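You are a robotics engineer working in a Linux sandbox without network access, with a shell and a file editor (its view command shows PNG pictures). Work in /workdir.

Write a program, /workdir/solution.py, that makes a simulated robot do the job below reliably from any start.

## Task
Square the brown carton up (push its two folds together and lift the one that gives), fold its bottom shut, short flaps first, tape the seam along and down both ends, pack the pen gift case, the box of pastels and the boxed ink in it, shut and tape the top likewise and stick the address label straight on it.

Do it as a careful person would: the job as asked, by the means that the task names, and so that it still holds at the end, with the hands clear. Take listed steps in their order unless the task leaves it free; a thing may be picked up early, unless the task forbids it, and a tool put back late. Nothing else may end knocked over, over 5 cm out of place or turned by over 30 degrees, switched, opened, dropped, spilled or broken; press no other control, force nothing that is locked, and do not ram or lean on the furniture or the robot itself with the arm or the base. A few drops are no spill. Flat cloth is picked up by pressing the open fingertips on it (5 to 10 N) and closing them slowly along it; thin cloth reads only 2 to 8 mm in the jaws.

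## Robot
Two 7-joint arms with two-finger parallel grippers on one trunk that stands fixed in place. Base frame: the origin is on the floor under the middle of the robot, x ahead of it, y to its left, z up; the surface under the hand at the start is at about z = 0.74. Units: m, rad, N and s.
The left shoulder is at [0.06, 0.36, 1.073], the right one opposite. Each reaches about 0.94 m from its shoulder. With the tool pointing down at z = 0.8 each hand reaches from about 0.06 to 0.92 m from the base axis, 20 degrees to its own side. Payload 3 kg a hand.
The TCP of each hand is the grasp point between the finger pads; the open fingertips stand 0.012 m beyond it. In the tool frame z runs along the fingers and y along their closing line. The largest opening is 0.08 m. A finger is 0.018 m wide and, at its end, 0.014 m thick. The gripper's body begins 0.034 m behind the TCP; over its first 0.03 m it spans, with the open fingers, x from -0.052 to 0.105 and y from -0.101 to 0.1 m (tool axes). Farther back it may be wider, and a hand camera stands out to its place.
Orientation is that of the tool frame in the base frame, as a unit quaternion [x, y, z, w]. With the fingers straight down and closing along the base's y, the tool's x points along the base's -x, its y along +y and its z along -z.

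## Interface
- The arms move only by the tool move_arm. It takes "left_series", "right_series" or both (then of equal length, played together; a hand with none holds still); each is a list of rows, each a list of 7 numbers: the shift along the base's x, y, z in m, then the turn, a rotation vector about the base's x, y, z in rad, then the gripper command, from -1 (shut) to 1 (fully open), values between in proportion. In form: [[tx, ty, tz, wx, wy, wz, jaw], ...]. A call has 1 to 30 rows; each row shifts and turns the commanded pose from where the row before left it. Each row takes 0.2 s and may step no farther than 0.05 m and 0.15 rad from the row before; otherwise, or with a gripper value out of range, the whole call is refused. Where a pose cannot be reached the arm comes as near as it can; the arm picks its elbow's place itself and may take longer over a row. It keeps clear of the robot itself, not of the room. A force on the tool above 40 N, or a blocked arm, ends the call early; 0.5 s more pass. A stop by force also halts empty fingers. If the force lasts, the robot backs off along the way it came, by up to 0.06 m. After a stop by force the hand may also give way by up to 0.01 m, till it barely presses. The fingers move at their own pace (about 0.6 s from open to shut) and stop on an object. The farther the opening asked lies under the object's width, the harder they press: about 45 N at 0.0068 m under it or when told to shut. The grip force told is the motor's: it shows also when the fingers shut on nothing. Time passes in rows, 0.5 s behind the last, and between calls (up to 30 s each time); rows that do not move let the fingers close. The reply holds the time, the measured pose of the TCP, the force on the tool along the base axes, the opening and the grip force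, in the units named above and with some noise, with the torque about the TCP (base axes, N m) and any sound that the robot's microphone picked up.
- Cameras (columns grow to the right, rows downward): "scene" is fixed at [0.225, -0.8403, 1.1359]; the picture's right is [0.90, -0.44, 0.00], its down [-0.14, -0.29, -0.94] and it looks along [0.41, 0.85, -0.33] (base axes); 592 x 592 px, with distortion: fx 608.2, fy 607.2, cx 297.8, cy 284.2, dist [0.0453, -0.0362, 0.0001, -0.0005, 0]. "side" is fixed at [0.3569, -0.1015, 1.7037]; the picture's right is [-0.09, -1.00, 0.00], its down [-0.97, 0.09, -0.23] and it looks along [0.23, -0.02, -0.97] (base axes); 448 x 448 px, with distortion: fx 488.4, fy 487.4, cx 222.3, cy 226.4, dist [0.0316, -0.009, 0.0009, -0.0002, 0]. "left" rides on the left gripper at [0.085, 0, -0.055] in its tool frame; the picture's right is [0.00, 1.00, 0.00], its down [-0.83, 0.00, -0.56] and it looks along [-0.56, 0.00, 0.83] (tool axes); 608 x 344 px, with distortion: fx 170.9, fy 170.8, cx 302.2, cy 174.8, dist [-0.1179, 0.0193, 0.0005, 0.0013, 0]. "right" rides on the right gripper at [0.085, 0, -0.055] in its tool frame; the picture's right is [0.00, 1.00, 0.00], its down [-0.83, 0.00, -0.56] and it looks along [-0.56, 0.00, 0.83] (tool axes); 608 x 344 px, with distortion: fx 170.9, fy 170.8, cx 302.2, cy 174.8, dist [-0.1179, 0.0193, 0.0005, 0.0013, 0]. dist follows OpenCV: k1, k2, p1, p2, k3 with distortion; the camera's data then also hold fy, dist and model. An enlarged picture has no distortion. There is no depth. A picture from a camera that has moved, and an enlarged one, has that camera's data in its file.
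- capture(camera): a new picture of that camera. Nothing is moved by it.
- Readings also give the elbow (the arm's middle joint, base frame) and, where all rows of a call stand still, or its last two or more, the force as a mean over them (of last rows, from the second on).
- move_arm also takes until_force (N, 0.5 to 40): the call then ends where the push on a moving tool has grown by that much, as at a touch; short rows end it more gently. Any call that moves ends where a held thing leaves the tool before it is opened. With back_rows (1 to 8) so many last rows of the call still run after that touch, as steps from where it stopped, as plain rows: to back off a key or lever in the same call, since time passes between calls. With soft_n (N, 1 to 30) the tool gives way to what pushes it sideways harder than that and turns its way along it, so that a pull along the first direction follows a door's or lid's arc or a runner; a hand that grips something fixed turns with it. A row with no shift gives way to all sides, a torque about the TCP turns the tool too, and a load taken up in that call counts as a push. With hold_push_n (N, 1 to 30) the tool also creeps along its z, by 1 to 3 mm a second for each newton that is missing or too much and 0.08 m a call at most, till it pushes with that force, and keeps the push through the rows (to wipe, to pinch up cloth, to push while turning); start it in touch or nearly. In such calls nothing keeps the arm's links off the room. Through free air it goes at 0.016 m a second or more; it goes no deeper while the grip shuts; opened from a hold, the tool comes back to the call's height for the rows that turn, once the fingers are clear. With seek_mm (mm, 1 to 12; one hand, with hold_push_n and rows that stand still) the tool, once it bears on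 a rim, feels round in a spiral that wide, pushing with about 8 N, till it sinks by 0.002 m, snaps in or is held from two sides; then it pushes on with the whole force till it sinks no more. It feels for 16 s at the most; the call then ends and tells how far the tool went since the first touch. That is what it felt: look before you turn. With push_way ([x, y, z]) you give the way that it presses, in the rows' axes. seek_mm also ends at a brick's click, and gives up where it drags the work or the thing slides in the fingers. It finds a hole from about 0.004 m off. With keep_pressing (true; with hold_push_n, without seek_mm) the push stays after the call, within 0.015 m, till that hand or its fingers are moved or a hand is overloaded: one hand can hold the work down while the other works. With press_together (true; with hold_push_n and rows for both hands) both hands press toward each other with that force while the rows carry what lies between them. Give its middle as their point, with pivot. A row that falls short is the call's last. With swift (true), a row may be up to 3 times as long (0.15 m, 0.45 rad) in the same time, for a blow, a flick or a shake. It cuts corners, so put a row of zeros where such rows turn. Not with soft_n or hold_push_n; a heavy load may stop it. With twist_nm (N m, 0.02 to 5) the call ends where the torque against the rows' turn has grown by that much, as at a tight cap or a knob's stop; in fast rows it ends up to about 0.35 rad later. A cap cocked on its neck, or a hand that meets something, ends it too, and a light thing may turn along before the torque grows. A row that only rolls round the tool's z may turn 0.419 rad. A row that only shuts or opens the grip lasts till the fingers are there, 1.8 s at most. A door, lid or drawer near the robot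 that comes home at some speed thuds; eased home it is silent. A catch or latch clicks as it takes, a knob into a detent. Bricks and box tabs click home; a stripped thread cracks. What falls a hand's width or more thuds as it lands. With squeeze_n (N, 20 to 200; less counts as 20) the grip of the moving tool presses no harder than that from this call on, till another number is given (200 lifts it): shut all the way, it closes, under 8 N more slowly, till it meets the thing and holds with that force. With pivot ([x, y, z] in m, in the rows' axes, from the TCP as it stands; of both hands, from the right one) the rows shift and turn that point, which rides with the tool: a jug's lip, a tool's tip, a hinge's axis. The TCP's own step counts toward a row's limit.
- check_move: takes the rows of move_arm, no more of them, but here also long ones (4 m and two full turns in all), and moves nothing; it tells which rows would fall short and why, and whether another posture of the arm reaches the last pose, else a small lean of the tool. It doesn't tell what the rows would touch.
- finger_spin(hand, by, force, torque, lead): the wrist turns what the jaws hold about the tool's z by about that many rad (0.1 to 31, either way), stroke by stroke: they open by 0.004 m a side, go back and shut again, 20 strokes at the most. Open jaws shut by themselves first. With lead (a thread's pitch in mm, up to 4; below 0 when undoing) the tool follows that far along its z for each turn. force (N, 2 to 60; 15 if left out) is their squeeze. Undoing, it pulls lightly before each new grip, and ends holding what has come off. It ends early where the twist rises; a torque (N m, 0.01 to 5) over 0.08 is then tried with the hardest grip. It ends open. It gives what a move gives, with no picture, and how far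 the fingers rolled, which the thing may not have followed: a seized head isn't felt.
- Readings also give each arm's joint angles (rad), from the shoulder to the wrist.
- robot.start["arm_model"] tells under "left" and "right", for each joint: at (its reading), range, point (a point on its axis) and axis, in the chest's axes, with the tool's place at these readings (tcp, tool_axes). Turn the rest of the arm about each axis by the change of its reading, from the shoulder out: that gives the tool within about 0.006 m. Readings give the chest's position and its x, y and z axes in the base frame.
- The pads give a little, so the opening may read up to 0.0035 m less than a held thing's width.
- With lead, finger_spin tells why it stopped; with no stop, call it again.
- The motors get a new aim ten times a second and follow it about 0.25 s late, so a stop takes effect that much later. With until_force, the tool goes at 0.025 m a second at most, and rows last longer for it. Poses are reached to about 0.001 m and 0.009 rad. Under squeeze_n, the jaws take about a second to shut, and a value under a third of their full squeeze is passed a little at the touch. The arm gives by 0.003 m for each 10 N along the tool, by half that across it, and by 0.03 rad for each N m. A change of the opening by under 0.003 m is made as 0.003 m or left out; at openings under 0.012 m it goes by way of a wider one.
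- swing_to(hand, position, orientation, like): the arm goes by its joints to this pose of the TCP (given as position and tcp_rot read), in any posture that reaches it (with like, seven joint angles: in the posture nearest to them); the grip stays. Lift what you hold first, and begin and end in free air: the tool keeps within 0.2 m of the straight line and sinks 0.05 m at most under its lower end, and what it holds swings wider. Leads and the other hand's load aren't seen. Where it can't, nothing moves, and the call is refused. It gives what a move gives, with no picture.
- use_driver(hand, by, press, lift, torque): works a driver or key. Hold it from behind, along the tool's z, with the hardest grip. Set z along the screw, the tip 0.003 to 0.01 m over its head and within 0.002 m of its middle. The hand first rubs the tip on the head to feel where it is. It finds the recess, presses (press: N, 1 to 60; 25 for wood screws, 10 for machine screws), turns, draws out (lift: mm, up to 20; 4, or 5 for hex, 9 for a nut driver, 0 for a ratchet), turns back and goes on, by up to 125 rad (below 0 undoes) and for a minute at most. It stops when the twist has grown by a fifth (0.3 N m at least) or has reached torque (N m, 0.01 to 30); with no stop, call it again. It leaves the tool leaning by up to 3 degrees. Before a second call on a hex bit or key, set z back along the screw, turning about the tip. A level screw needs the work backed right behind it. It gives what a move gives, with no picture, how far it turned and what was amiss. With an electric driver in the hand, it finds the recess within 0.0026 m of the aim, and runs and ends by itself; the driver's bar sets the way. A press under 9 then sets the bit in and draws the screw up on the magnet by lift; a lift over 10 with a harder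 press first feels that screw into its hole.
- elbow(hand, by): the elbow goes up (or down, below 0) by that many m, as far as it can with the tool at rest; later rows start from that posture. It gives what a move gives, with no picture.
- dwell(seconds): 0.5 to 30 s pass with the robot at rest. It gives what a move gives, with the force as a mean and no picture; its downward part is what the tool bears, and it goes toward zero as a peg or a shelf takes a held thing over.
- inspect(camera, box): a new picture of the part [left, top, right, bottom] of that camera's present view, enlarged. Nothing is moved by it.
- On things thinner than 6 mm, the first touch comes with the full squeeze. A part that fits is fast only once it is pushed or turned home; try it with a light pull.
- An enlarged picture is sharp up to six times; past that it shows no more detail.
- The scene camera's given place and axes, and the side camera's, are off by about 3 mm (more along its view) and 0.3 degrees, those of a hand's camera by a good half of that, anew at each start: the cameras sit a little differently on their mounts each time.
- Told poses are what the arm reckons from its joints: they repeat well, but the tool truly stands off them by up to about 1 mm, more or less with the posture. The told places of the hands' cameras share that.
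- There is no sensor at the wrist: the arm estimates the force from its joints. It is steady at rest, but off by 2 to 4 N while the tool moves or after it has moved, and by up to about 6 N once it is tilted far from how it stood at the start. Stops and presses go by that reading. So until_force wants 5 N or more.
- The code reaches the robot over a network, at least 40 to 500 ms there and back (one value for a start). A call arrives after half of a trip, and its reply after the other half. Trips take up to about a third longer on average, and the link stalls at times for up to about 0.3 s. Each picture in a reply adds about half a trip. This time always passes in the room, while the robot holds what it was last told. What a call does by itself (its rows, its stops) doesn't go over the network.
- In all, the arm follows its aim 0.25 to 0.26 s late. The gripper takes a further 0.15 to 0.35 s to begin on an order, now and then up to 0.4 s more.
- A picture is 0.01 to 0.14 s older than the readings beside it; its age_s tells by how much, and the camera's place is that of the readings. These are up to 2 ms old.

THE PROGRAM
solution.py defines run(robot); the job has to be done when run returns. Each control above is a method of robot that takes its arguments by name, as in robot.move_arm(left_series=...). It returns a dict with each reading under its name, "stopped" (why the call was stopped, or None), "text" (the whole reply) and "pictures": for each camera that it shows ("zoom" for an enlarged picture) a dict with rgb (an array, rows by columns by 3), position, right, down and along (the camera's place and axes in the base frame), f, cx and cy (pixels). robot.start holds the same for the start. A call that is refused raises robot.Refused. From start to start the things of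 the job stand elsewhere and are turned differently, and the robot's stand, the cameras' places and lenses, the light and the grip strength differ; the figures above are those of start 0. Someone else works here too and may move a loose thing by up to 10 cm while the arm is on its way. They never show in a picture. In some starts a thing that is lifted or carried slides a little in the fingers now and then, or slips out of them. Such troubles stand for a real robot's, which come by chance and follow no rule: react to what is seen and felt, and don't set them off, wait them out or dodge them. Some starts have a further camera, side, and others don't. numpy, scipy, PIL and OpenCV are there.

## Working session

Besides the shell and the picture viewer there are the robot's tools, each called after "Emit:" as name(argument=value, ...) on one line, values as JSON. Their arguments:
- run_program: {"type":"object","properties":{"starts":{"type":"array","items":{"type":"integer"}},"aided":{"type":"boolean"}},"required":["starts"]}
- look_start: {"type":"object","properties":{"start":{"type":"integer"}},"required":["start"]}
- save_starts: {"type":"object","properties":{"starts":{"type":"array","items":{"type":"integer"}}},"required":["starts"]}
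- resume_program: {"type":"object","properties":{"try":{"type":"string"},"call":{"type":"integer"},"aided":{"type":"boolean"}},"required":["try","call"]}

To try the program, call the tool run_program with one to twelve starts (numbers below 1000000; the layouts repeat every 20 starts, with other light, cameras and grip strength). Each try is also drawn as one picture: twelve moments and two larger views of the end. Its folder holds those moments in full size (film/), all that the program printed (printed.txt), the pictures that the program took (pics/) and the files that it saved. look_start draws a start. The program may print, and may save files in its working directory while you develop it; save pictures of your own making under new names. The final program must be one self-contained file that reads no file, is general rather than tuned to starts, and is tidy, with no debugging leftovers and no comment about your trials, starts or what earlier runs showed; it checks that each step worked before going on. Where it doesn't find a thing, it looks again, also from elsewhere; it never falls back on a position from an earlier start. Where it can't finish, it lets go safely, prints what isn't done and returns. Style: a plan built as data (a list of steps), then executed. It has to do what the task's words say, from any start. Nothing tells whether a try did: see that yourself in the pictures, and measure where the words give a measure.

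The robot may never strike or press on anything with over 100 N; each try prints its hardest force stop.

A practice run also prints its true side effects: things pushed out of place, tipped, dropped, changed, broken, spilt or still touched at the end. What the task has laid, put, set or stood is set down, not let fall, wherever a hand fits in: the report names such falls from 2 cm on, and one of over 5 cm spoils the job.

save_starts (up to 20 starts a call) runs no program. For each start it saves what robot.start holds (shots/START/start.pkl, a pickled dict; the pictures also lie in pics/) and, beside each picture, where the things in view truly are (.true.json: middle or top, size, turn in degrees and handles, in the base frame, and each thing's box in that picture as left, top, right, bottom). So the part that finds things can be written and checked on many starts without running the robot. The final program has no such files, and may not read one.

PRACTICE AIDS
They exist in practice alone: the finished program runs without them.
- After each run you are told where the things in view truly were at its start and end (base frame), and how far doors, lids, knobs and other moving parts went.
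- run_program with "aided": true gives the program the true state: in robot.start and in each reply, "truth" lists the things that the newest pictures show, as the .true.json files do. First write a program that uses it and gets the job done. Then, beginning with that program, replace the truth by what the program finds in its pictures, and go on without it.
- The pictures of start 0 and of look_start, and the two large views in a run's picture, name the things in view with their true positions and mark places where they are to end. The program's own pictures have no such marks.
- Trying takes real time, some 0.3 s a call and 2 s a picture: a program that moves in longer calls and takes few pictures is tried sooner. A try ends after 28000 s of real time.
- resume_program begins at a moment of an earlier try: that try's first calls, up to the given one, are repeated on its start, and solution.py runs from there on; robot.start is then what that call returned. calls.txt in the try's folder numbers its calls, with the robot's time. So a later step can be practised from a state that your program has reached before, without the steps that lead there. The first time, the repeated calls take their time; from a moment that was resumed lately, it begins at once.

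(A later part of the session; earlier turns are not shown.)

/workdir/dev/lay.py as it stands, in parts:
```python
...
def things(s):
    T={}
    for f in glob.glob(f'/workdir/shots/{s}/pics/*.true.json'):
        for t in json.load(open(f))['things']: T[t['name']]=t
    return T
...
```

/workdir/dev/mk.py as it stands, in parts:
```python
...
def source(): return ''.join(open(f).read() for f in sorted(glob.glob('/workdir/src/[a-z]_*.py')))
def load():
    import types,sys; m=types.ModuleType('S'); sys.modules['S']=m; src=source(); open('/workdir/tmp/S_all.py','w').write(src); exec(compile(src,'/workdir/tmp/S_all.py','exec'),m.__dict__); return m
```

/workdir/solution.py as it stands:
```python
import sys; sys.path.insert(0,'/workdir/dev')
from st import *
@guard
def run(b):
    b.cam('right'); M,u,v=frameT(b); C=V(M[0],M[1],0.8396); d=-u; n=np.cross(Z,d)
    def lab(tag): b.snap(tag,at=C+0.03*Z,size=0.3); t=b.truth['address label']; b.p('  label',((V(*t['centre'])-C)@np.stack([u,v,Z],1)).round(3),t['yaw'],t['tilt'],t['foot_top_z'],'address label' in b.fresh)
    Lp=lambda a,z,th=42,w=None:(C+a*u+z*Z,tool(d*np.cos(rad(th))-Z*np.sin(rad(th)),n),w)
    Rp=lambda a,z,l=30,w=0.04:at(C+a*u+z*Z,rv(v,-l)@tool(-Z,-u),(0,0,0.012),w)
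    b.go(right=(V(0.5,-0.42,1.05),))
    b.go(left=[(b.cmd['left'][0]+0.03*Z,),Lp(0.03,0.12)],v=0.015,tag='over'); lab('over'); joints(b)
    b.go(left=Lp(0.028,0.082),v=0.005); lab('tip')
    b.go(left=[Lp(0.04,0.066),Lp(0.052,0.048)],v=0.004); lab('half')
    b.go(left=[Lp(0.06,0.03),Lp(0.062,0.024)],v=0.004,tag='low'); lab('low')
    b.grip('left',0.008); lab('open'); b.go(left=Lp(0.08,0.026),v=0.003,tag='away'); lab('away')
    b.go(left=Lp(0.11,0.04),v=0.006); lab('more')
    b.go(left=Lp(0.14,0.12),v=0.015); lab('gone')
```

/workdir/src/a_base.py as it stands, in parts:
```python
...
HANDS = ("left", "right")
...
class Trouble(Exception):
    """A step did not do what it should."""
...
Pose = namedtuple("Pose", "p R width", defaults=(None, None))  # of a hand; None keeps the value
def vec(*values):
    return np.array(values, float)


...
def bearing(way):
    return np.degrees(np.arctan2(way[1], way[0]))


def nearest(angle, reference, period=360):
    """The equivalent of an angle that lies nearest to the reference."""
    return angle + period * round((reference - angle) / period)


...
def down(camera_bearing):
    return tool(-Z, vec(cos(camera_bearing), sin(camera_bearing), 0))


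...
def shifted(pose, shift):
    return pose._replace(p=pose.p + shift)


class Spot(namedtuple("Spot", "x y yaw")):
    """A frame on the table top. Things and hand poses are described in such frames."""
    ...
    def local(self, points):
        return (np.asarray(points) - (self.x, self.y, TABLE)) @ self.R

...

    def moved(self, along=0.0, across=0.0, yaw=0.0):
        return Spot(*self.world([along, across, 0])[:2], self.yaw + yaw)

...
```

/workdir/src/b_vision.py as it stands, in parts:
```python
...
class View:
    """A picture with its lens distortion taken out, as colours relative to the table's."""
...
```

```bash
cd /workdir; for n in $(seq 22 48); do d=runs/0${n}_start*; d=$(ls -d $d|head -1); echo "## $d $(wc -l < $d/calls.txt) $(tail -n +4 $d/solution.py | tr '\n' ';' | tr -s ' ' | cut -c1-210)"; done
```

```text
## runs/022_start15 31  b=Bot(robot); b.cam('scene'); overbend(b); boxfit(b);
## runs/023_start15 44  b=Bot(robot); b.cam('scene'); b.shut=False; overbend(b); gauge(b); flip(b,45,(0,0.02));
## runs/024_start15 27 def run(b):; overbend(b); gauge(b); flip(b,45,(0,0.02));
## runs/025_start15 43 def run(b):; stop(b,-Y,5); flip(b,45,(0,0.02));
## runs/026_start15 43 def run(b):; flip(b,45,(0,0.02),to=(0.45,-0.33));
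## runs/027_start15 65 def run(b):; first=True; for t,w in((25,0.05),(12,0.05),(3,0.05),(12,0.0)):; B=boxfit(b); u=B.a*np.sign(-B.a[1]); u[2]=0; u/=np.linalg.norm(u); v=np.cross(Z,u); M=B.M; def P(g,M1=M): return {h:wp(M1+0.045*Z+s*(
## runs/028_start15 71 def run(b):; first=True; for t,w,pre in((30,0.05,0.013),(30,0.0,0.005),(55,0.05,0.005),(30,0.05,None)):; B=boxfit(b); u=B.a*np.sign(-B.a[1]); u[2]=0; u/=np.linalg.norm(u); v=np.cross(Z,u); M=B.M; def P(g,M1=M):
## runs/029_start15 66 def run(b):; B=boxfit(b); u=B.a*np.sign(-B.a[1]); u[2]=0; u/=np.linalg.norm(u); v=np.cross(Z,u); M=B.M; b.go(right=(V(0.45,-0.62,1.0),down(90)),left=(V(0.45,-0.15,1.0),down(-90))); L=lambda g,dz=0:wp(M+(0.045+d
## runs/030_start15 45 def run(b):; b.go(right=(V(0.45,-0.62,1.0),down(90))); flip2(b,(-0.018,0.04),-20,to=(0.46,-0.32));
## runs/031_start15 51 def run(b):; flip3(b,(-0.018,0.04),-20,to=(0.46,-0.32),enter=True);
## runs/032_start15 70 def run(b):; M,u,v=upframe(b); P=lambda *a,**k:shortp(M,u,v,*a,**k); top=P(-15,up=0.08); swing(b,'left',top['left'],QDL); swing(b,'right',top['right'],QDR); b.go(**top); b.go(**P(-12),v=0.02,tag='beside'); for 
## runs/033_start15 81 def run(b):; M,u,v=upframe(b); P=lambda *a,**k:longp(M,u,v,*a,**k); b.go(**shortp(M,u,v,0,up=0.06)); b.go(**P(-12,up=0.06,du=0.11),tag='over'); b.go(**P(-12,up=0.04)); b.go(**P(-12),v=0.01,tag='beside'); joints
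## runs/034_start15 81 def run(b):; M,u,v=upframe(b); P=lambda *a,**k:shortp(M,u,v,*a,**k); def push(a0,a1,tag='',**k): b.go(**both([P(a) for a in np.linspace(a0,a1,int(abs(a1-a0)/9)+2)]),v=0.01,tag=tag+f' to{a1}',**k); b.carton(); p
## runs/035_start15 94 def run(b):; M,u,v=upframe(b); P=lambda *a,**k:longp(M,u,v,*a,**k); b.go(**shortp(M,u,v,0,up=0.06)); b.go(**P(-12,up=0.06,du=0.11),tag='over'); b.go(**P(-12,up=0.04)); b.go(**P(-12),v=0.01,tag='beside'); joints
## runs/036_start15 97 def run(b):; M,u,v=upframe(b); P=lambda *a,**k:longq(M,u,v,*a,**k); b.go(**shortp(M,u,v,0,up=0.06)); top=P(-15,up=0.06,du=0.15); p,R,w=top['right']; b.go(left=top['left'],right=[(p,rv(Z,-90)@R,w),top['right']],
## runs/037_start15 99 def run(b):; M,u,v=upframe(b); G=ingun(30); T=-u; top=M[2]+0.0496; takegun(b,G); P=lambda a,z,psi:gunpose(V(M[0],M[1],top)+a*T+z*Z,T,psi,G); b.go(right=P(-0.2,0.03,-50),tag='pre'); joints(b); b.go(right=P(-0.13
## runs/038_start15 118 def run(b):; M,u,v=upframe(b); G=ingun(30); T=-u; top=M[2]+0.0496; takegun(b,G); P=lambda a,z,psi:gunpose(V(M[0],M[1],top)+a*T+z*Z,T,psi,G); b.go(right=P(-0.2,0.03,-50),tag='pre'); joints(b); b.go(right=P(-0.13
## runs/039_start15 107 def run(b):; M=V(0.459,-0.32,0.859); u=V(0.01,-1,0); G=ingun(30); T=-u; top=M[2]+0.0496; b.w['right']=0; P=lambda a,z,psi:gunpose(V(M[0],M[1],top)+a*T+z*Z,T,psi,G); swing(b,'right',P(-0.2,0.06,-50),V(-0.8,0.1,0
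## runs/040_start15 121 def run(b):; M=V(0.459,-0.32,0.859); u=V(0.01,-1,0); G=ingun(30); T=-u; top=M[2]+0.0496; b.w['right']=0; P=lambda a,z,psi:gunpose(V(M[0],M[1],top)+a*T+z*Z,T,psi,G); b.go(right=(V(.55,-.66,1.1),)); hops(b,'right
## runs/041_start15 123 def run(b):; M=V(0.459,-0.32,0.859); u=V(0.01,-1,0); G=ingun(30); T=-u; top=M[2]+0.0496; takegun(b,G); P=lambda a,z,psi:gunpose(V(M[0],M[1],top)+a*T+z*Z,T,psi,G); b.go(right=(V(.55,-.66,1.1),),v=0.015); hops(b,
## runs/042_start15 166 def run(b):; b.cam('right'); b.truth.setdefault('blue tape gun',__import__('lay').things(15)['blue tape gun']); b.go(right=(b.cmd['right'][0]+0.03*Z-0.08*Y,)); for i,(al,gx,gz) in enumerate([(30,.055,.003),(30,
## runs/043_start15 124 def run(b):; M=V(0.459,-0.32,0.859); u=V(0.01,-1,0); G=ingun(30); T=-u; top=M[2]+0.0496; takegun(b,G); P=lambda a,z,psi:gunpose(V(M[0],M[1],top)+a*T+z*Z,T,psi,G); b.go(right=(V(.55,-.66,1.1),),v=0.015); hops(b,
## runs/044_start15 112 def run(b):; M=V(0.459,-0.32,0.859); u=V(0.01,-1,0); G=ingun(30); T=-u; top=M[2]+0.0496; P=lambda a,z,psi:gunpose(V(M[0],M[1],top)+a*T+z*Z,T,psi,G); for k in range(3):; takegun(b,G,k==0); if not b.go(right=(V(.
## runs/045_start15 130 def run(b):; M=V(0.459,-0.32,0.859); u=V(0.01,-1,0); G=ingun(30); T=-u; top=M[2]+0.0496; P=lambda a,z,psi:gunpose(V(M[0],M[1],top)+a*T+z*Z,T,psi,G); joints(b); hops(b,'right',P(-0.2,0.06,-50),V(-0.8,0.1,0,2.6,1
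## runs/046_start15 144 def run(b):; M=V(0.459,-0.32,0.859); u=V(0.01,-1,0); G=ingun(30); T=-u; top=M[2]+0.0496; P=lambda a,z,psi:gunpose(V(M[0],M[1],top)+a*T+z*Z,T,psi,G); b.go(left=(b.cmd['left'][0]-0.006*Z,),v=0.003,tag='re'); b.ca
## runs/047_start15 157 def run(b):; M=V(0.459,-0.32,0.859); u=V(0.01,-1,0); G=ingun(30); T=-u; top=M[2]+0.0496; P=lambda a,z,psi:gunpose(V(M[0],M[1],top)+a*T+z*Z,T,psi,G); E=V(M[0],M[1],top)+0.13*T; c=V(0.62,-0.08,0.93); d=E-c; d/=np
## runs/048_start15 157 def run(b):; M=V(0.459,-0.32,0.859); u=V(0.01,-1,0); G=ingun(30); T=-u; top=M[2]+0.0496; P=lambda a,z,psi:gunpose(V(M[0],M[1],top)+a*T+z*Z,T,psi,G); E=V(M[0],M[1],top)+0.13*T; c=V(0.62,0.02,0.94); d=E-c; d/=np.
```

```bash
cd /workdir; for n in 024 025; do echo "## $n"; cut -c1-150 runs/${n}_start15/log.txt | sed 's/ e\[[^]]*\] [0-9.]*d//g; s/  */ /g' | head -$([ $n = 024 ] && echo 26 || echo 14); done; for n in 031 056 057; do echo "## $n";  cut -c1-170 runs/${n}_start15/log.txt | sed 's/ e\[[^]]*\] [0-9.]*d//g; s/  */ /g' | grep -v '^ q' | head -32; done
```

```text
## 024
[33] seat |R 459,-556,758 e0,0,0 0d F-1,0,0
[35] seat |R 459,-545,758 e0,0,0 0d F0,0,-1 STOP row 6 (right hand): F changed by as much as was 
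 carton : [0.46, -0.29, 0.742] yaw -90.0 tilt 0 | LW=12 RW=12
d -0.0025939542873059107
[36] load |R 459,-543,757 e0,-4,-1 0d F-1,-8,1
[39] to32 |L 464,-172,753 e1,4,0 0d F0,7,0 |R 459,-525,804 e0,-3,0 0d F-2,-7,2
 carton : [0.461, -0.288, 0.742] yaw -90.0 tilt 0 | LW=32 RW=32
[41] to50 |L 464,-203,754 e2,6,-3 1d F0,9,-2 |R 459,-529,840 e0,-2,1 1d F0,-6,4
 carton : [0.461, -0.321, 0.742] yaw -90.0 tilt 0 | LW=51 RW=51
[44] to70 |L 464,-280,758 e1,4,-1 0d F-1,6,-2 |R 459,-566,868 e0,-2,1 0d F-2,-4,5
 carton : [0.461, -0.399, 0.746] yaw -90.0 tilt 3 | LW=74 RW=74
[46] to86 |L 464,-279,759 e1,5,-2 1d F1,8,-5 |R 460,-530,880 e1,-2,3 2d F-1,-5,10
 carton : [0.461, -0.403, 0.748] yaw -90.0 tilt 3 | LW=93 RW=93
k -0.05734925580122663 0.0024094433086793154
[48] press |R 460,-532,876 e1,-1,6 2d F-2,-5,23
 carton : [0.461, -0.403, 0.743] yaw -90.0 tilt 0 | LW=89 RW=89
[53] left off |L 463,-83,961 e1,1,1 0d F0,0,-1
[53] |R 460,-530,876 e1,1,6 2d F-2,0,22
 carton : [0.461, -0.403, 0.742] yaw -90.0 tilt 0 | LW=89 RW=89
[55] to104 |R 460,-486,871 e1,2,3 1d F-1,3,12
 carton : [0.461, -0.403, 0.742] yaw -90.0 tilt 0 | LW=108 RW=108
[57] to122 |R 459,-448,868 e0,0,0 1d F1,1,1
 carton : [0.461, -0.403, 0.742] yaw -90.0 tilt 0 | LW=125 RW=125
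[60] to147 |R 462,-414,858 e0,0,0 0d F1,1,7 STOP row 10 (right hand): F passed its limit at 46 N 
ABORT
## 025
[61] stop |R 459,-428,851 e0,0,0 0d F-2,1,5 STOP row 13 (right hand): F changed by as much as was
 carton : [0.46, -0.401, 0.742] yaw -90.0 tilt 0 | LW=135 RW=135
cube z 0.003388918889728962
[69] back118 |R 459,-462,875 e0,-1,0 1d F0,2,2
 carton : [0.46, -0.406, 0.742] yaw -90.0 tilt 0 | LW=120 RW=120
[71] back100 |R 459,-503,890 e0,-1,1 0d F-2,3,5
 carton : [0.46, -0.406, 0.742] yaw -90.0 tilt 0 | LW=102 RW=102
[73] back90 |R 459,-527,892 e0,0,1 0d F-1,2,7
 carton : [0.46, -0.406, 0.742] yaw -90.0 tilt 0 | LW=93 RW=93
[74] lift |R 459,-528,900 e0,-1,-1 1d F-1,1,0
 carton : [0.46, -0.406, 0.742] yaw -90.0 tilt 0 | LW=91 RW=91
[77] off |R 459,-628,980 e0,-2,-1 1d F-1,1,-2
 carton : [0.46, -0.406, 0.742] yaw -90.0 tilt 0 | LW=91 RW=91
 box M[ 0.46 -0.404 0.814] a[ 0. -1. -0.] b[ 0. -0. 1.] th91.4 1e-06
## 031
 box M[ 0.46 -0.404 0.814] a[ 0. -1. -0.] b[ 0. -0. 1.] th91.4 1e-06
swing left [0.75 0.44 0.13 1.98 2.28 1.01 0.14] 0.000 0.59
 got [0.73 0.44 0.15 1.98 2.27 1.01 0.14] None
swing right [-0.71 0.48 -0.19 1.93 0.88 2.17 0.13] 0.000 0.96
 got [-0.7 0.48 -0.19 1.93 0.87 2.17 0.13] None
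[89] near |L 443,-255,966 e-1,0,0 0d F-2,-2,-2 |R 446,-554,966 e1,0,0 0d F0,2,-2
[91] |L 443,-273,847 e-1,0,1 0d F-2,-2,-2 |R 446,-536,847 e0,0,1 0d F1,2,-3
[94] clamp |L 444,-284,847 e0,0,0 0d F-2,-2,-3 |R 446,-525,846 e0,0,0 0d F0,1,-3 STOP row 8 (left hand): F changed by as much as was a
g 0.001203691017794389
[95] hold |L 444,-284,847 e0,3,0 0d F-3,4,1 |R 445,-526,847 e-1,-3,0 0d F0,-3,-3
[97] lift |L 443,-284,863 e-1,3,-3 0d F-1,3,-3 |R 445,-525,866 e-1,-3,0 0d F1,-3,-4
 box M[ 0.459 -0.405 0.832] a[ 0. -1. 0.01] b[-0. 0.01 1. ] th89.4 2e-06
[100] shift |L 443,-199,864 e-1,3,-2 0d F-4,4,-3 |R 445,-441,866 e0,-3,0 0d F2,-4,-4
[103] turn |L 471,-199,927 e-1,3,-2 0d F-2,5,-2 |R 472,-441,928 e-1,-3,0 1d F2,-3,-4
 box M[ 0.459 -0.32 0.894] a[ 0. -1. 0.01] b[0.71 0.01 0.7 ] th89.5 2e-06
[106] turn |L 492,-199,892 e0,3,-2 0d F-1,4,-3 |R 492,-441,893 e-1,-3,0 1d F1,-3,-4
 box M[ 0.459 -0.32 0.877] a[ 0.01 -1. 0.01] b[1. 0.01 0. ] th90.0 3e-06
[109] down |L 492,-200,874 e0,2,1 0d F0,3,2 |R 492,-441,874 e-1,-3,1 0d F0,-5,-1
[111] open |L 492,-180,874 e0,0,0 0d F-1,-3,-2 |R 492,-459,873 e-1,0,0 0d F1,3,-5
[113] up |L 492,-151,1023 e0,-1,0 0d F-2,-1,-1 |R 493,-490,1023 e-1,0,0 0d F1,2,-3
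 box M[ 0.459 -0.32 0.859] a[ 0.01 -1. -0. ] b[1. 0.01 0. ] th89.8 2e-06
## 056
 box M[ 0.459 -0.32 0.859] a[ 0.01 -1. -0. ] b[1. 0.01 0. ] th89.7 2e-06
swing left [ 0.71 -0.01 -0.09 2.13 -0. 1.01 0.61] 0.000 0.90
 got [ 0.54 -0.01 0.07 2.13 0. 1.02 0.61] None
swing right [-0.18 -0.48 -0.18 2.57 -0.09 1.05 -0.3 ] 0.000 0.47
 got [-0.18 -0.48 -0.17 2.57 -0.09 1.04 -0.3 ] None
[124] on |R 460,-427,959 e0,0,0 0d F-1,2,-1
[129] grip |R 460,-427,959 e0,0,0 0d F0,2,-1 o3.4/22
 carton : [0.386, -0.32, 0.859] yaw -89.0 tilt 90 | LW=90 RW=90
[136] turn |R 383,-265,960 e0,0,0 0d F0,0,-2 o3.4/22
 carton : [0.441, -0.141, 0.86] yaw -146.0 tilt 90 | LW=82 RW=82
[137] |R 383,-265,959 e0,0,0 0d F0,0,-2 o3.4/21
[139] grip |R 383,-265,959 e0,0,0 0d F0,0,-1
[141] |R 383,-266,1039 e-1,0,1 0d F0,1,-2
 carton : [0.442, -0.141, 0.859] yaw -146.0 tilt 90 | LW=82 RW=82
 box M[ 0.472 -0.206 0.859] a[-0.83 -0.55 0. ] b[ 0.55 -0.83 -0. ] th81.7 2e-06
 bearing 213.4
[145] over |L 602,-78,1044 e0,0,0 0d F1,2,-2 |R 304,-275,1044 e0,0,0 0d F-1,2,-1
[146] beside |L 599,-81,965 e-1,-1,-1 0d F-2,1,-1 |R 306,-274,965 e0,-1,0 0d F0,0,-1
[151] to135 |L 550,-113,889 e-3,-3,1 1d F-3,-2,0 |R 354,-242,890 e1,1,1 1d F3,3,1
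[154] more |L 562,-106,878 e-2,-2,2 1d F-1,-2,1 |R 344,-248,877 e1,0,1 1d F2,2,2
 carton : [0.433, -0.146, 0.859] yaw -147.0 tilt 90 | LBF=158 LW=89 RBF=157 RW=89
[158] back |L 589,-86,1048 e0,0,0 0d F-2,2,-1 |R 317,-267,1049 e0,-1,1 0d F0,1,-2
 carton : [0.433, -0.146, 0.859] yaw -146.0 tilt 90 | LBF=86 LW=89 RBF=86 RW=89
 box M[ 0.471 -0.206 0.859] a[-0.83 -0.56 0. ] b[ 0.56 -0.83 0. ] th88.6 1e-06
 bearing 213.9
## 057
 box M[ 0.471 -0.206 0.859] a[-0.83 -0.56 0. ] b[ 0.56 -0.83 0. ] th88.6 1e-06
 bearing 213.9
[163] |L 499,101,1080 e-1,1,0 0d F0,1,-2
[168] on |R 511,-266,959 e0,0,0 0d F-2,2,-1
[172] grip |R 511,-266,959 e0,0,0 0d F-2,2,-1 o3.4/22
[176] turn |R 541,-282,959 e1,0,0 0d F-2,0,-1 o3.4/21
 box M[ 0.471 -0.267 0.859] a[-0.18 -0.98 -0. ] b[ 0.98 -0.18 0. ] th87.3 2e-06
 carton : [0.401, -0.251, 0.859] yaw -100.0 tilt 90 | LBF=86 LW=87 RBF=86 RW=87
[179] grip |R 541,-282,959 e1,1,0 0d F-1,0,-1
[181] |R 541,-282,1040 e0,1,1 0d F0,1,-2
 carton : [0.401, -0.252, 0.859] yaw -100.0 tilt 90 | LBF=86 LW=87 RBF=86 RW=87
 box M[ 0.471 -0.267 0.859] a[-0.18 -0.98 -0. ] b[ 0.98 -0.18 -0. ] th87.4 3e-06
 bearing 259.9
[183] on |R 542,-280,960 e1,0,1 0d F0,0,-1
[188] grip |R 542,-280,960 e1,0,1 0d F0,0,-2 o3.4/21
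[193] turn |R 531,-264,960 e0,0,1 0d F-1,-1,-2 o3.4/22
 box M[ 0.5 -0.199 0.859] a[-0.91 -0.42 -0. ] b[ 0.42 -0.91 0. ] th87.9 2e-06
 carton : [0.472, -0.133, 0.859] yaw -155.0 tilt 90 | LBF=86 LW=88 RBF=86 RW=88
[196] grip |R 531,-264,960 e0,1,1 0d F-1,-1,-2
[197] |R 531,-265,1040 e0,0,1 0d F-1,1,-2
 carton : [0.472, -0.133, 0.859] yaw -155.0 tilt 90 | LBF=86 LW=88 RBF=86 RW=88
 box M[ 0.5 -0.2 0.859] a[-0.91 -0.42 -0. ] b[ 0.42 -0.91 0. ] th88.0 2e-06
 bearing 204.7
[202] over |L 533,-76,1044 e1,1,0 0d F-1,0,-1 |R 470,-322,1043 e1,0,1 0d F-1,0,-2
[203] |L 495,-93,1003 e0,1,0 0d F-1,0,-2 |R 506,-305,1004 e1,1,1 0d F-1,1,-2
[204] beside |L 495,-93,964 e-1,1,0 0d F-1,-1,-2 |R 505,-305,963 e1,1,1 0d F0,1,-2
[210] to90 |L 523,-153,923 e0,0,5 0d F0,0,7 |R 479,-245,923 e2,1,5 1d F2,0,6
 carton : [0.473, -0.134, 0.859] yaw -156.0 tilt 90 | BBF=90 FBF=90 LBF=90 LW=88 RBF=90 RW=88
[223] off |L 556,-80,1048 e1,1,0 0d F0,1,-3 |R 445,-317,1048 e1,0,1 0d F-1,1,-1
 carton : [0.473, -0.133, 0.859] yaw -156.0 tilt 90 | BBF=53 FBF=53 LBF=88 LW=88 RBF=88 RW=88
 box M[ 0.5 -0.2 0.859] a[-0.92 -0.4 -0. ] b[ 0.4 -0.92 0. ] th88.1 2e-06
 bearing 203.8
```

```bash
cd /workdir; cat > tmp/t2.py <<'E'
import sys; sys.path.insert(0,'dev'); import lay,numpy as np
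for s in range(20):
    T=lay.things(s); o=f'{s:2d} '
    def f(n,k='centre'):
        t=T.get(n)
        if not t: return '      -       '
        c=t[k] if k=='centre' else t[k][0]
        return f"{c[0]*1000:4.0f},{c[1]*1000:4.0f},{t['yaw']:4.0f}"
    t=T.get('brown carton'); a=np.radians(t['yaw']); c=np.array(t['centre'][:2])+0.07*np.array([np.cos(a),np.sin(a)])
    o+=f"{c[0]*1000:4.0f},{c[1]*1000:4.0f},{t['yaw']:4.0f} |"+f('pen gift case')+'|'+f('box of pastels')+'|'+f('boxed ink')+'|'+f('label feeder')+'|'+f('blue tape gun','handles')+'|'+f('carton leaflet')
    print(o, [n for n in T if not n.startswith('brown carton') and n not in('pen gift case','box of pastels','boxed ink','label feeder','blue tape gun','carton leaflet','address label')])
E
echo "   flat(mid)       pen            pastels        ink            feeder         gun            leaflet"; python3 tmp/t2.py; python3 dev/lay.py
```

```text
   flat(mid)       pen            pastels        ink            feeder         gun            leaflet
 0  604,-233, -53 | 470,  77, -85| 593, 123,  54| 618,   2,-173| 732,  26, -85|      -       |      -        []
 1  497,-317, -97 | 371,  56,  68| 488, -74,  26| 612,-114,  92| 577,  53, -82| 450,-639,   4|      -        []
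 2  567,-176, -10 | 446, 208, -87| 551, 182,-108| 595,  31,  36|      -       | 496,-410,  -3|      -        []
 3  532,-250,-110 | 381,  51,-110| 541, 152, 157| 476,  26,  99| 631,  24, -84|      -       |      -        []
(1190, 1500, 3)Traceback (most recent call last):
  File "/workdir/tmp/t2.py", line 9, in <module>
    t=T.get('brown carton'); a=np.radians(t['yaw']); c=np.array(t['centre'][:2])+0.07*np.array([np.cos(a),np.sin(a)])
                                          ~^^^^^^^
TypeError: 'NoneType' object is not subscriptable
```

View /workdir/tmp/v.png

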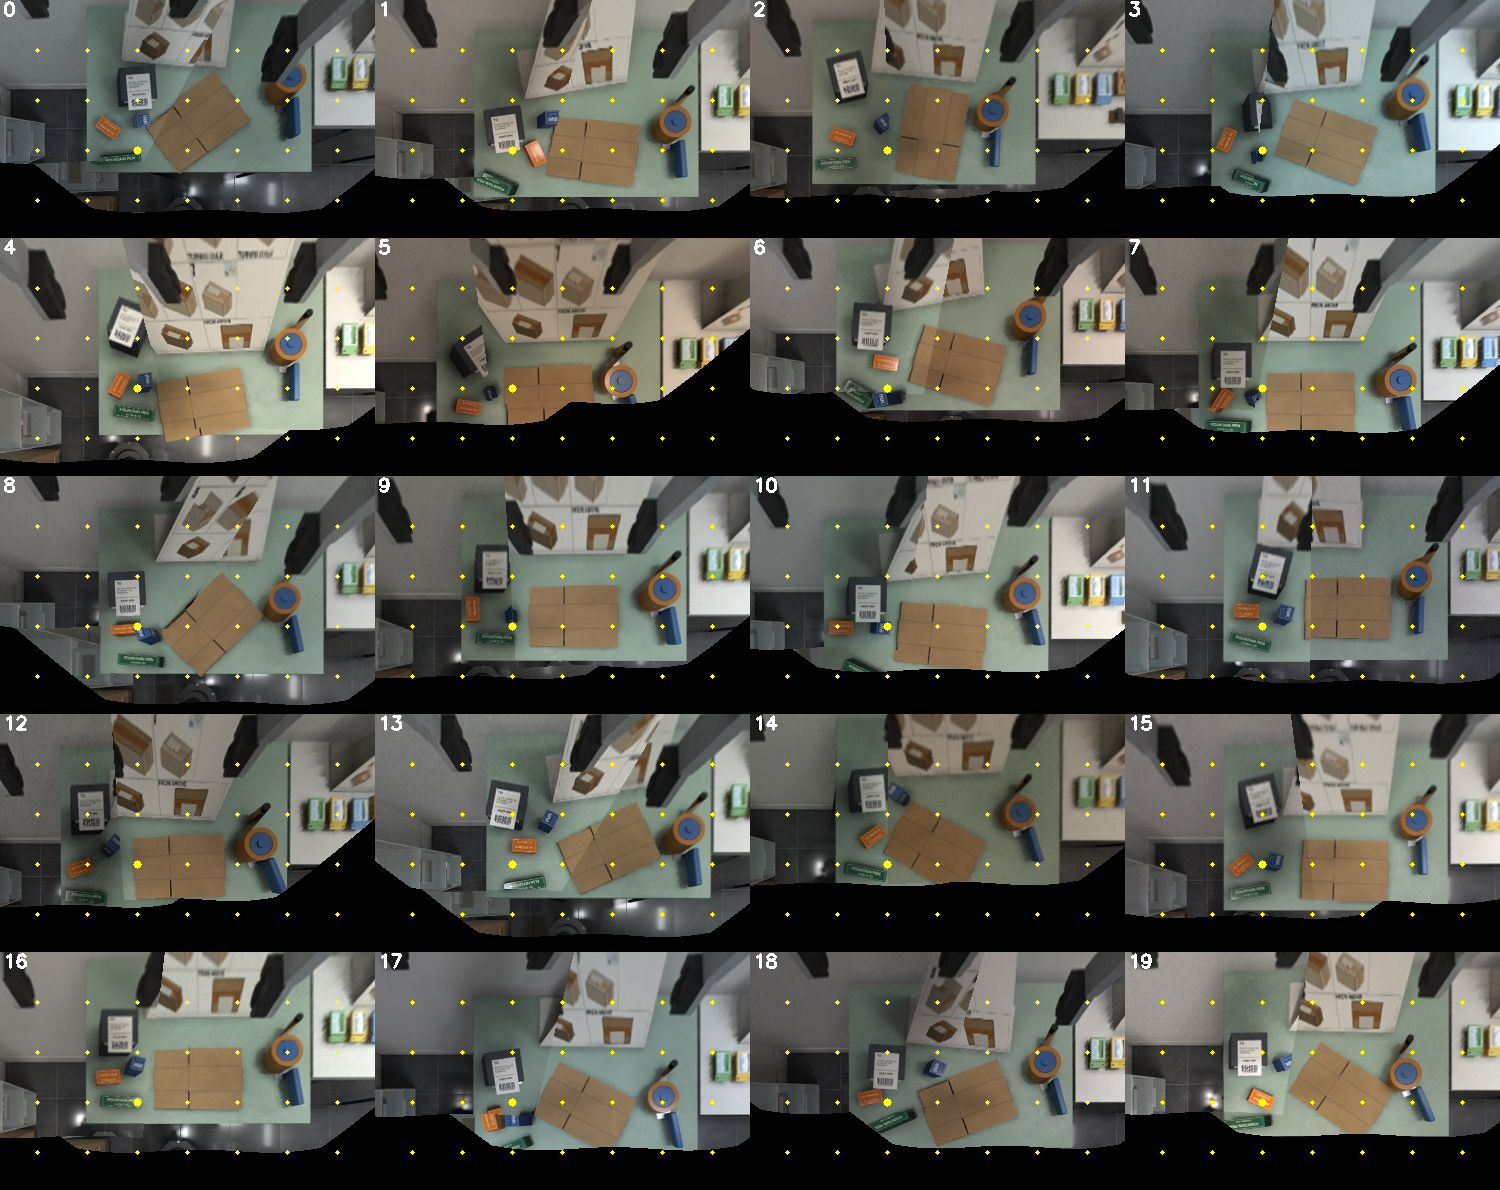

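```bash
cd /workdir; cat > src/c_motion.py <<'E'


# ---------------------------------------------------------------- motion

BASE = Spot(0, 0, 0)
TRAVEL = 0.34                               # height of a hand on its way
SIDES = {"left": -1, "right": 1}
PARKED = {"left": Pose(vec(0.42, 0.25, TRAVEL), down(160), 0.08), "right": Pose(vec(0.42, -0.56, TRAVEL), down(200), 0.08)}
MIDDLE_BEARING = {"left": 90, "right": 225}  # of the camera, in the wrist's range
POSTURES = {"down": {"left": (0.3, 0.1, 0.1, 2.0, 0, 1.0, 0), "right": (0, -0.1, 0.1, 2.2, 0, 1.0, 0.5)},
            "level": {"left": (0.69, 0.81, 0.1, 1.92, 2.27, 1.24, 0.27), "right": (-0.3, 0.4, -0.5, 2.2, 1.2, 1.7, 0.3)}}
HAND_BALLS = np.array([*[(0, y, -0.055, 0.021) for y in np.linspace(-0.083, 0.083, 8)],
                       *[(0, y, -0.088, 0.028) for y in np.linspace(-0.076, 0.076, 6)],
                       (-0.04, 0, -0.068, 0.02), (0.055, 0, -0.07, 0.02), (0.093, 0, -0.072, 0.023),
                       (0, 0, -0.145, 0.047), (0, 0, -0.19, 0.052), (0, 0, -0.23, 0.052)])


def hand_balls(pose):
    """The hand as balls: x, y, z and radius."""
    fingers = [(0, side * (pose.width / 2 + 0.8 * r), z, r) for side in (-1, 1) for z, r in ((0.004, 0.009), (-0.011, 0.011), (-0.027, 0.014))]
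    balls = np.vstack([fingers, HAND_BALLS])
    return np.c_[balls[:, :3] @ pose.R.T + pose.p, balls[:, 3]]


def both(pose_of, *cases):
    """The ways of both hands, from a function of a hand's side and each case."""
    return {hand: [pose_of(side, *np.atleast_1d(case)) for case in cases] for hand, side in SIDES.items()}


def rotation_between(start, end):
    return Rotation.from_matrix(end @ start.T).as_rotvec()


class Body:
    """The robot, moved by hand poses that are given in a frame on the table."""

    def __init__(self, robot):
        self.robot, self.readings = robot, robot.start
        self.aim = {hand: self.pose(hand) for hand in HANDS}
        self.posture = "down"
        self.heard = ""

    def call(self, control, **arguments):
        reply = getattr(self.robot, control)(**arguments)
        self.heard += str(reply.get("heard") or "")
        if "left_position" in reply:
            self.readings = reply
        return reply

    def pose(self, hand):
        R = Rotation.from_quat(self.readings[hand + "_tcp_rot"]).as_matrix()
        return Pose(vec(*self.readings[hand + "_position"]), R, self.opening(hand))

    def opening(self, hand):
        return float(self.readings[hand + "_opening"])

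    def force(self, hand, frame=BASE):
        return vec(*self.readings[hand + "_contact_force"]) @ frame.R

    def aimed(self, hand, frame=BASE):
        aim = self.aim[hand]
        return Pose(frame.local(aim.p), frame.R.T @ aim.R, aim.width)

    def settle(self):
        """Take the poses that the hands have as their aims."""
        self.aim = {hand: self.pose(hand)._replace(width=aim.width) for hand, aim in self.aim.items()}

    def rows(self, ways, step, swing):
        """Cut the ways into rows of move_arm, each with the poses that it leads to."""
        now, rows = dict(self.aim), []
        for leg in range(max(map(len, ways.values()))):
            goals = {hand: Pose(*(old if new is None else new for old, new in zip(now[hand], way[min(leg, len(way) - 1)])))
                     for hand, way in ways.items()}
            changes = {hand: np.r_[goal.p - now[hand].p, rotation_between(now[hand].R, goal.R)] for hand, goal in goals.items()}
            count = int(max(max(np.linalg.norm(c[:3]) / step, np.degrees(np.linalg.norm(c[3:])) / swing) for c in changes.values()) + 0.999)
            for _ in range(max(count, 1)):
                row = {hand: change / max(count, 1) for hand, change in changes.items()}
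                now = {**now, **{hand: Pose(now[hand].p + part[:3], Rotation.from_rotvec(part[3:]).as_matrix() @ now[hand].R, goals[hand].width)
                                 for hand, part in row.items()}}
                rows.append(({hand: [*part.tolist(), min(float(now[hand].width) / 0.04 - 1, 1.0)] for hand, part in row.items()}, now))
        return rows

    def move(self, frame, step=0.03, swing=7, left=None, right=None, **options):
        """Move through one pose or a list of them. True if a touch that was asked for ended the move."""
        ways = {hand: [frame.pose(pose) for pose in (way if isinstance(way, list) else [way])]
                for hand, way in zip(HANDS, (left, right)) if way is not None}
        if not options:
            ways = {hand: ways.get(hand, [self.aim[hand]]) for hand in HANDS}
        rows = self.rows(ways, step, swing)
        for first in range(0, len(rows), 30):
            part = rows[first:first + 30]
            stopped = self.call("move_arm", **{hand + "_series": [row[hand] for row, _ in part] for hand in ways}, **options)["stopped"]
            self.aim = part[-1][1]
            if stopped:
                self.settle()
                if "as much as was asked" not in stopped:
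                    raise Trouble(stopped)
                return True
        return False

    def shift(self, hand, by, step=0.03, **options):
        return self.move(BASE, step, **{hand: shifted(self.aimed(hand), by)}, **options)

    def grip(self, hand, width, **options):
        """Open or shut the fingers; gives the opening."""
        self.move(BASE, **{hand: [self.aimed(hand)._replace(width=width)] * (7 if width == 0 else 4)}, **options)
        return self.opening(hand)

    def wait(self, seconds):
        self.call("dwell", seconds=seconds)

    def rise(self, height=TRAVEL):
        self.settle()
        low = {hand: self.aimed(hand) for hand in HANDS if self.aimed(hand).p[2] < height - 0.02}
        if low:
            self.move(BASE, 0.04, **{hand: shifted(pose, (height - pose.p[2]) * Z) for hand, pose in low.items()})

    def travel(self, frame, height=TRAVEL, **goals):
        """Bring hands that point more or less down up, round by the way the wrists allow, and over their goals."""
        self.rise(height)
        if self.posture != "down":
            self.swing("down", BASE, **{hand: Pose(self.aimed(hand).p - side * 0.04 * Y, down(180 + 40 * side), 0.08) for hand, side in SIDES.items()})
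        starts, goals = {hand: self.aimed(hand) for hand in HANDS}, {hand: BASE.inside(frame.pose(goal)) for hand, goal in goals.items()}
        ends = {hand: np.r_[goals[hand].p[:2], max(height, goals[hand].p[2])] if hand in goals else starts[hand].p for hand in HANDS}
        closing = np.linalg.norm(ends["left"] - ends["right"]) < min(0.36, np.linalg.norm(starts["left"].p - starts["right"].p))
        crowded = np.linalg.norm(starts["left"].p - starts["right"].p) < 0.3
        ways = {}
        for hand, goal in goals.items():
            start = starts[hand]
            first, last = (nearest(bearing(pose.R[:, 0]), MIDDLE_BEARING[hand]) for pose in (start, goal))
            halfway = down((first + last) / 2) if abs(last - first) > 90 else Rotation.from_matrix([start.R, goal.R]).mean().as_matrix()
            shares = (0, 0, 1) if closing else (1, 1, 1) if crowded else (0.5, 1, 1)
            ways[hand] = [Pose(start.p + shares[0] * (ends[hand] - start.p), start.R, goal.width)] if crowded and not closing else []
            ways[hand] += [Pose(start.p + share * (ends[hand] - start.p), R, goal.width) for share, R in zip(shares, (halfway, goal.R, goal.R))]
        self.move(BASE, 0.045, 8.4, **ways)
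        for hand in goals:
            if np.linalg.norm(self.pose(hand).p - self.aim[hand].p) > 0.015:
                raise Trouble(f"the {hand} hand can't get there")

    def swing(self, posture, frame, **goals):
        """Change the arms' postures, in free air."""
        for hand, goal in goals.items():
            goal = frame.pose(goal)
            self.call("swing_to", hand=hand, position=goal.p.tolist(), orientation=Rotation.from_matrix(goal.R).as_quat().tolist(),
                      like=list(POSTURES[posture][hand]))
        self.posture = posture
        self.settle()

    def views(self, hands, table_colour):
        hidden = np.vstack([hand_balls(self.pose(hand)) for hand in HANDS])
        return [View(self.call("capture", camera=hand)["pictures"][hand], table_colour, hidden) for hand in hands]
E
python3 - <<'E'
import re
p='/workdir/src/a_base.py'; s=open(p).read()
s=s.replace('''    def moved(self, along''','''    def inside(self, pose):
        return Pose(self.local(pose.p), self.R.T @ pose.R, pose.width)

    def moved(self, along''')
open(p,'w').write(s)
p='/workdir/src/c_motion.py'; s=open(p).read()
s=s.replace('''        aim = self.aim[hand]
        return Pose(frame.local(aim.p), frame.R.T @ aim.R, aim.width)
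''','''        return frame.inside(self.aim[hand])
''')
open(p,'w').write(s)
E
grep -h -o "STOP.*" runs/0[5-9]*/log.txt | cut -c1-70 | sed 's/[0-9]\+/N/g' | sort | uniq -c | sort -rn | head; grep -h -i "stopped" runs/0[0-2]*/printed.txt runs/0[0-2]*/log.txt | head -5 | cut -c1-250
cat > tmp/survey.py <<'E'

import pickle
def run(robot):
    b=Body(robot); out={'start':{k:v for k,v in robot.start.items() if k!='pictures'},'shots':[]}
    def shoot(hands=HANDS):
        for h in hands:
            r=b.call('capture',camera=h); out['shots'].append(dict(hand=h,picture=r['pictures'][h],truth=r.get('truth'),poses={k:tuple(b.pose(k)) for k in HANDS},keys=list(r)))
    b.travel(BASE,left=Pose(vec(0.42,0.08,TRAVEL),down(180),0.08),right=Pose(vec(0.42,-0.42,TRAVEL),down(180),0.08)); shoot()
    b.travel(BASE,left=Pose(vec(0.58,0.04,TRAVEL),down(180),0.08),right=Pose(vec(0.58,-0.5,TRAVEL),down(180),0.08)); shoot()
    r=robot.move_arm(left_series=[[0,0,0,0,0,0,1]]); out['movekeys']=list(r); out['movepics']=list(r.get('pictures') or [])
    pickle.dump(out,open('survey.pkl','wb'))
E
python3 -c "
import sys; sys.path.insert(0,'dev'); import mk
open('solution.py','w').write(mk.source()+open('tmp/survey.py').read()); mk.load()"
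```

```text
      8 STOP row N (left hand): F changed by as much as was a
      2 STOP row N (right hand): F changed by as much as was  heard:rip
      2 STOP row N (right hand): F changed by as much as was 
      1 STOP row N (right hand): the held thing left the tool heard:thud
      1 STOP row N (right hand): F changed by as much as was
      1 STOP row N (left hand): the arm was blocked (hand on 
      1 STOP row N (left hand): F passed its limit at N N (t
dict_keys(['stopped', 'text', 'taken', 'truth', 'pictures']) taken
0.8721139430999756 ['stopped', 'text', 'time_s', 'left_position', 'left_tcp_rot', 'left_contact_force', 'left_torque', 'left_opening', 'left_grasp_force', 'left_joint angles', 'left_elbow', 'right_position', 'right_tcp_rot', 'right_contact_force', 'r
2.9925572872161865 14.3 ['stopped', 'text', 'time_s', 'left_position', 'left_tcp_rot', 'left_contact_force', 'left_mean force', 'left_torque', 'left_opening', 'left_grasp_force', 'left_joint angles', 'left_elbow', 'right_position', 'right_tcp_rot', '
0.6980664730072021 {'stopped': None, 'text': 'right hand would fall short: row 1 (row 1: the arm is stretched; short by 0.588 m and 0.0 rad; no clear posture reaches the last pose from here)', 'right hand would fall short': 'row 1 (row 1: the arm is 
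[6] down | L [ 0.54  -0.043  0.764] e[0. 0. 0.] 0.0d F[ 0.5 -0.6  1.4] o50.0/0 | R [ 0.54  -0.434  0.762] e[0. 0. 0.] 0.0d F[-1.3 -0.5 -1.4] o50.0/0 STOP stopped in row 6 (left hand): the force on the tool passed its limit at 40 N (the readings are f
```

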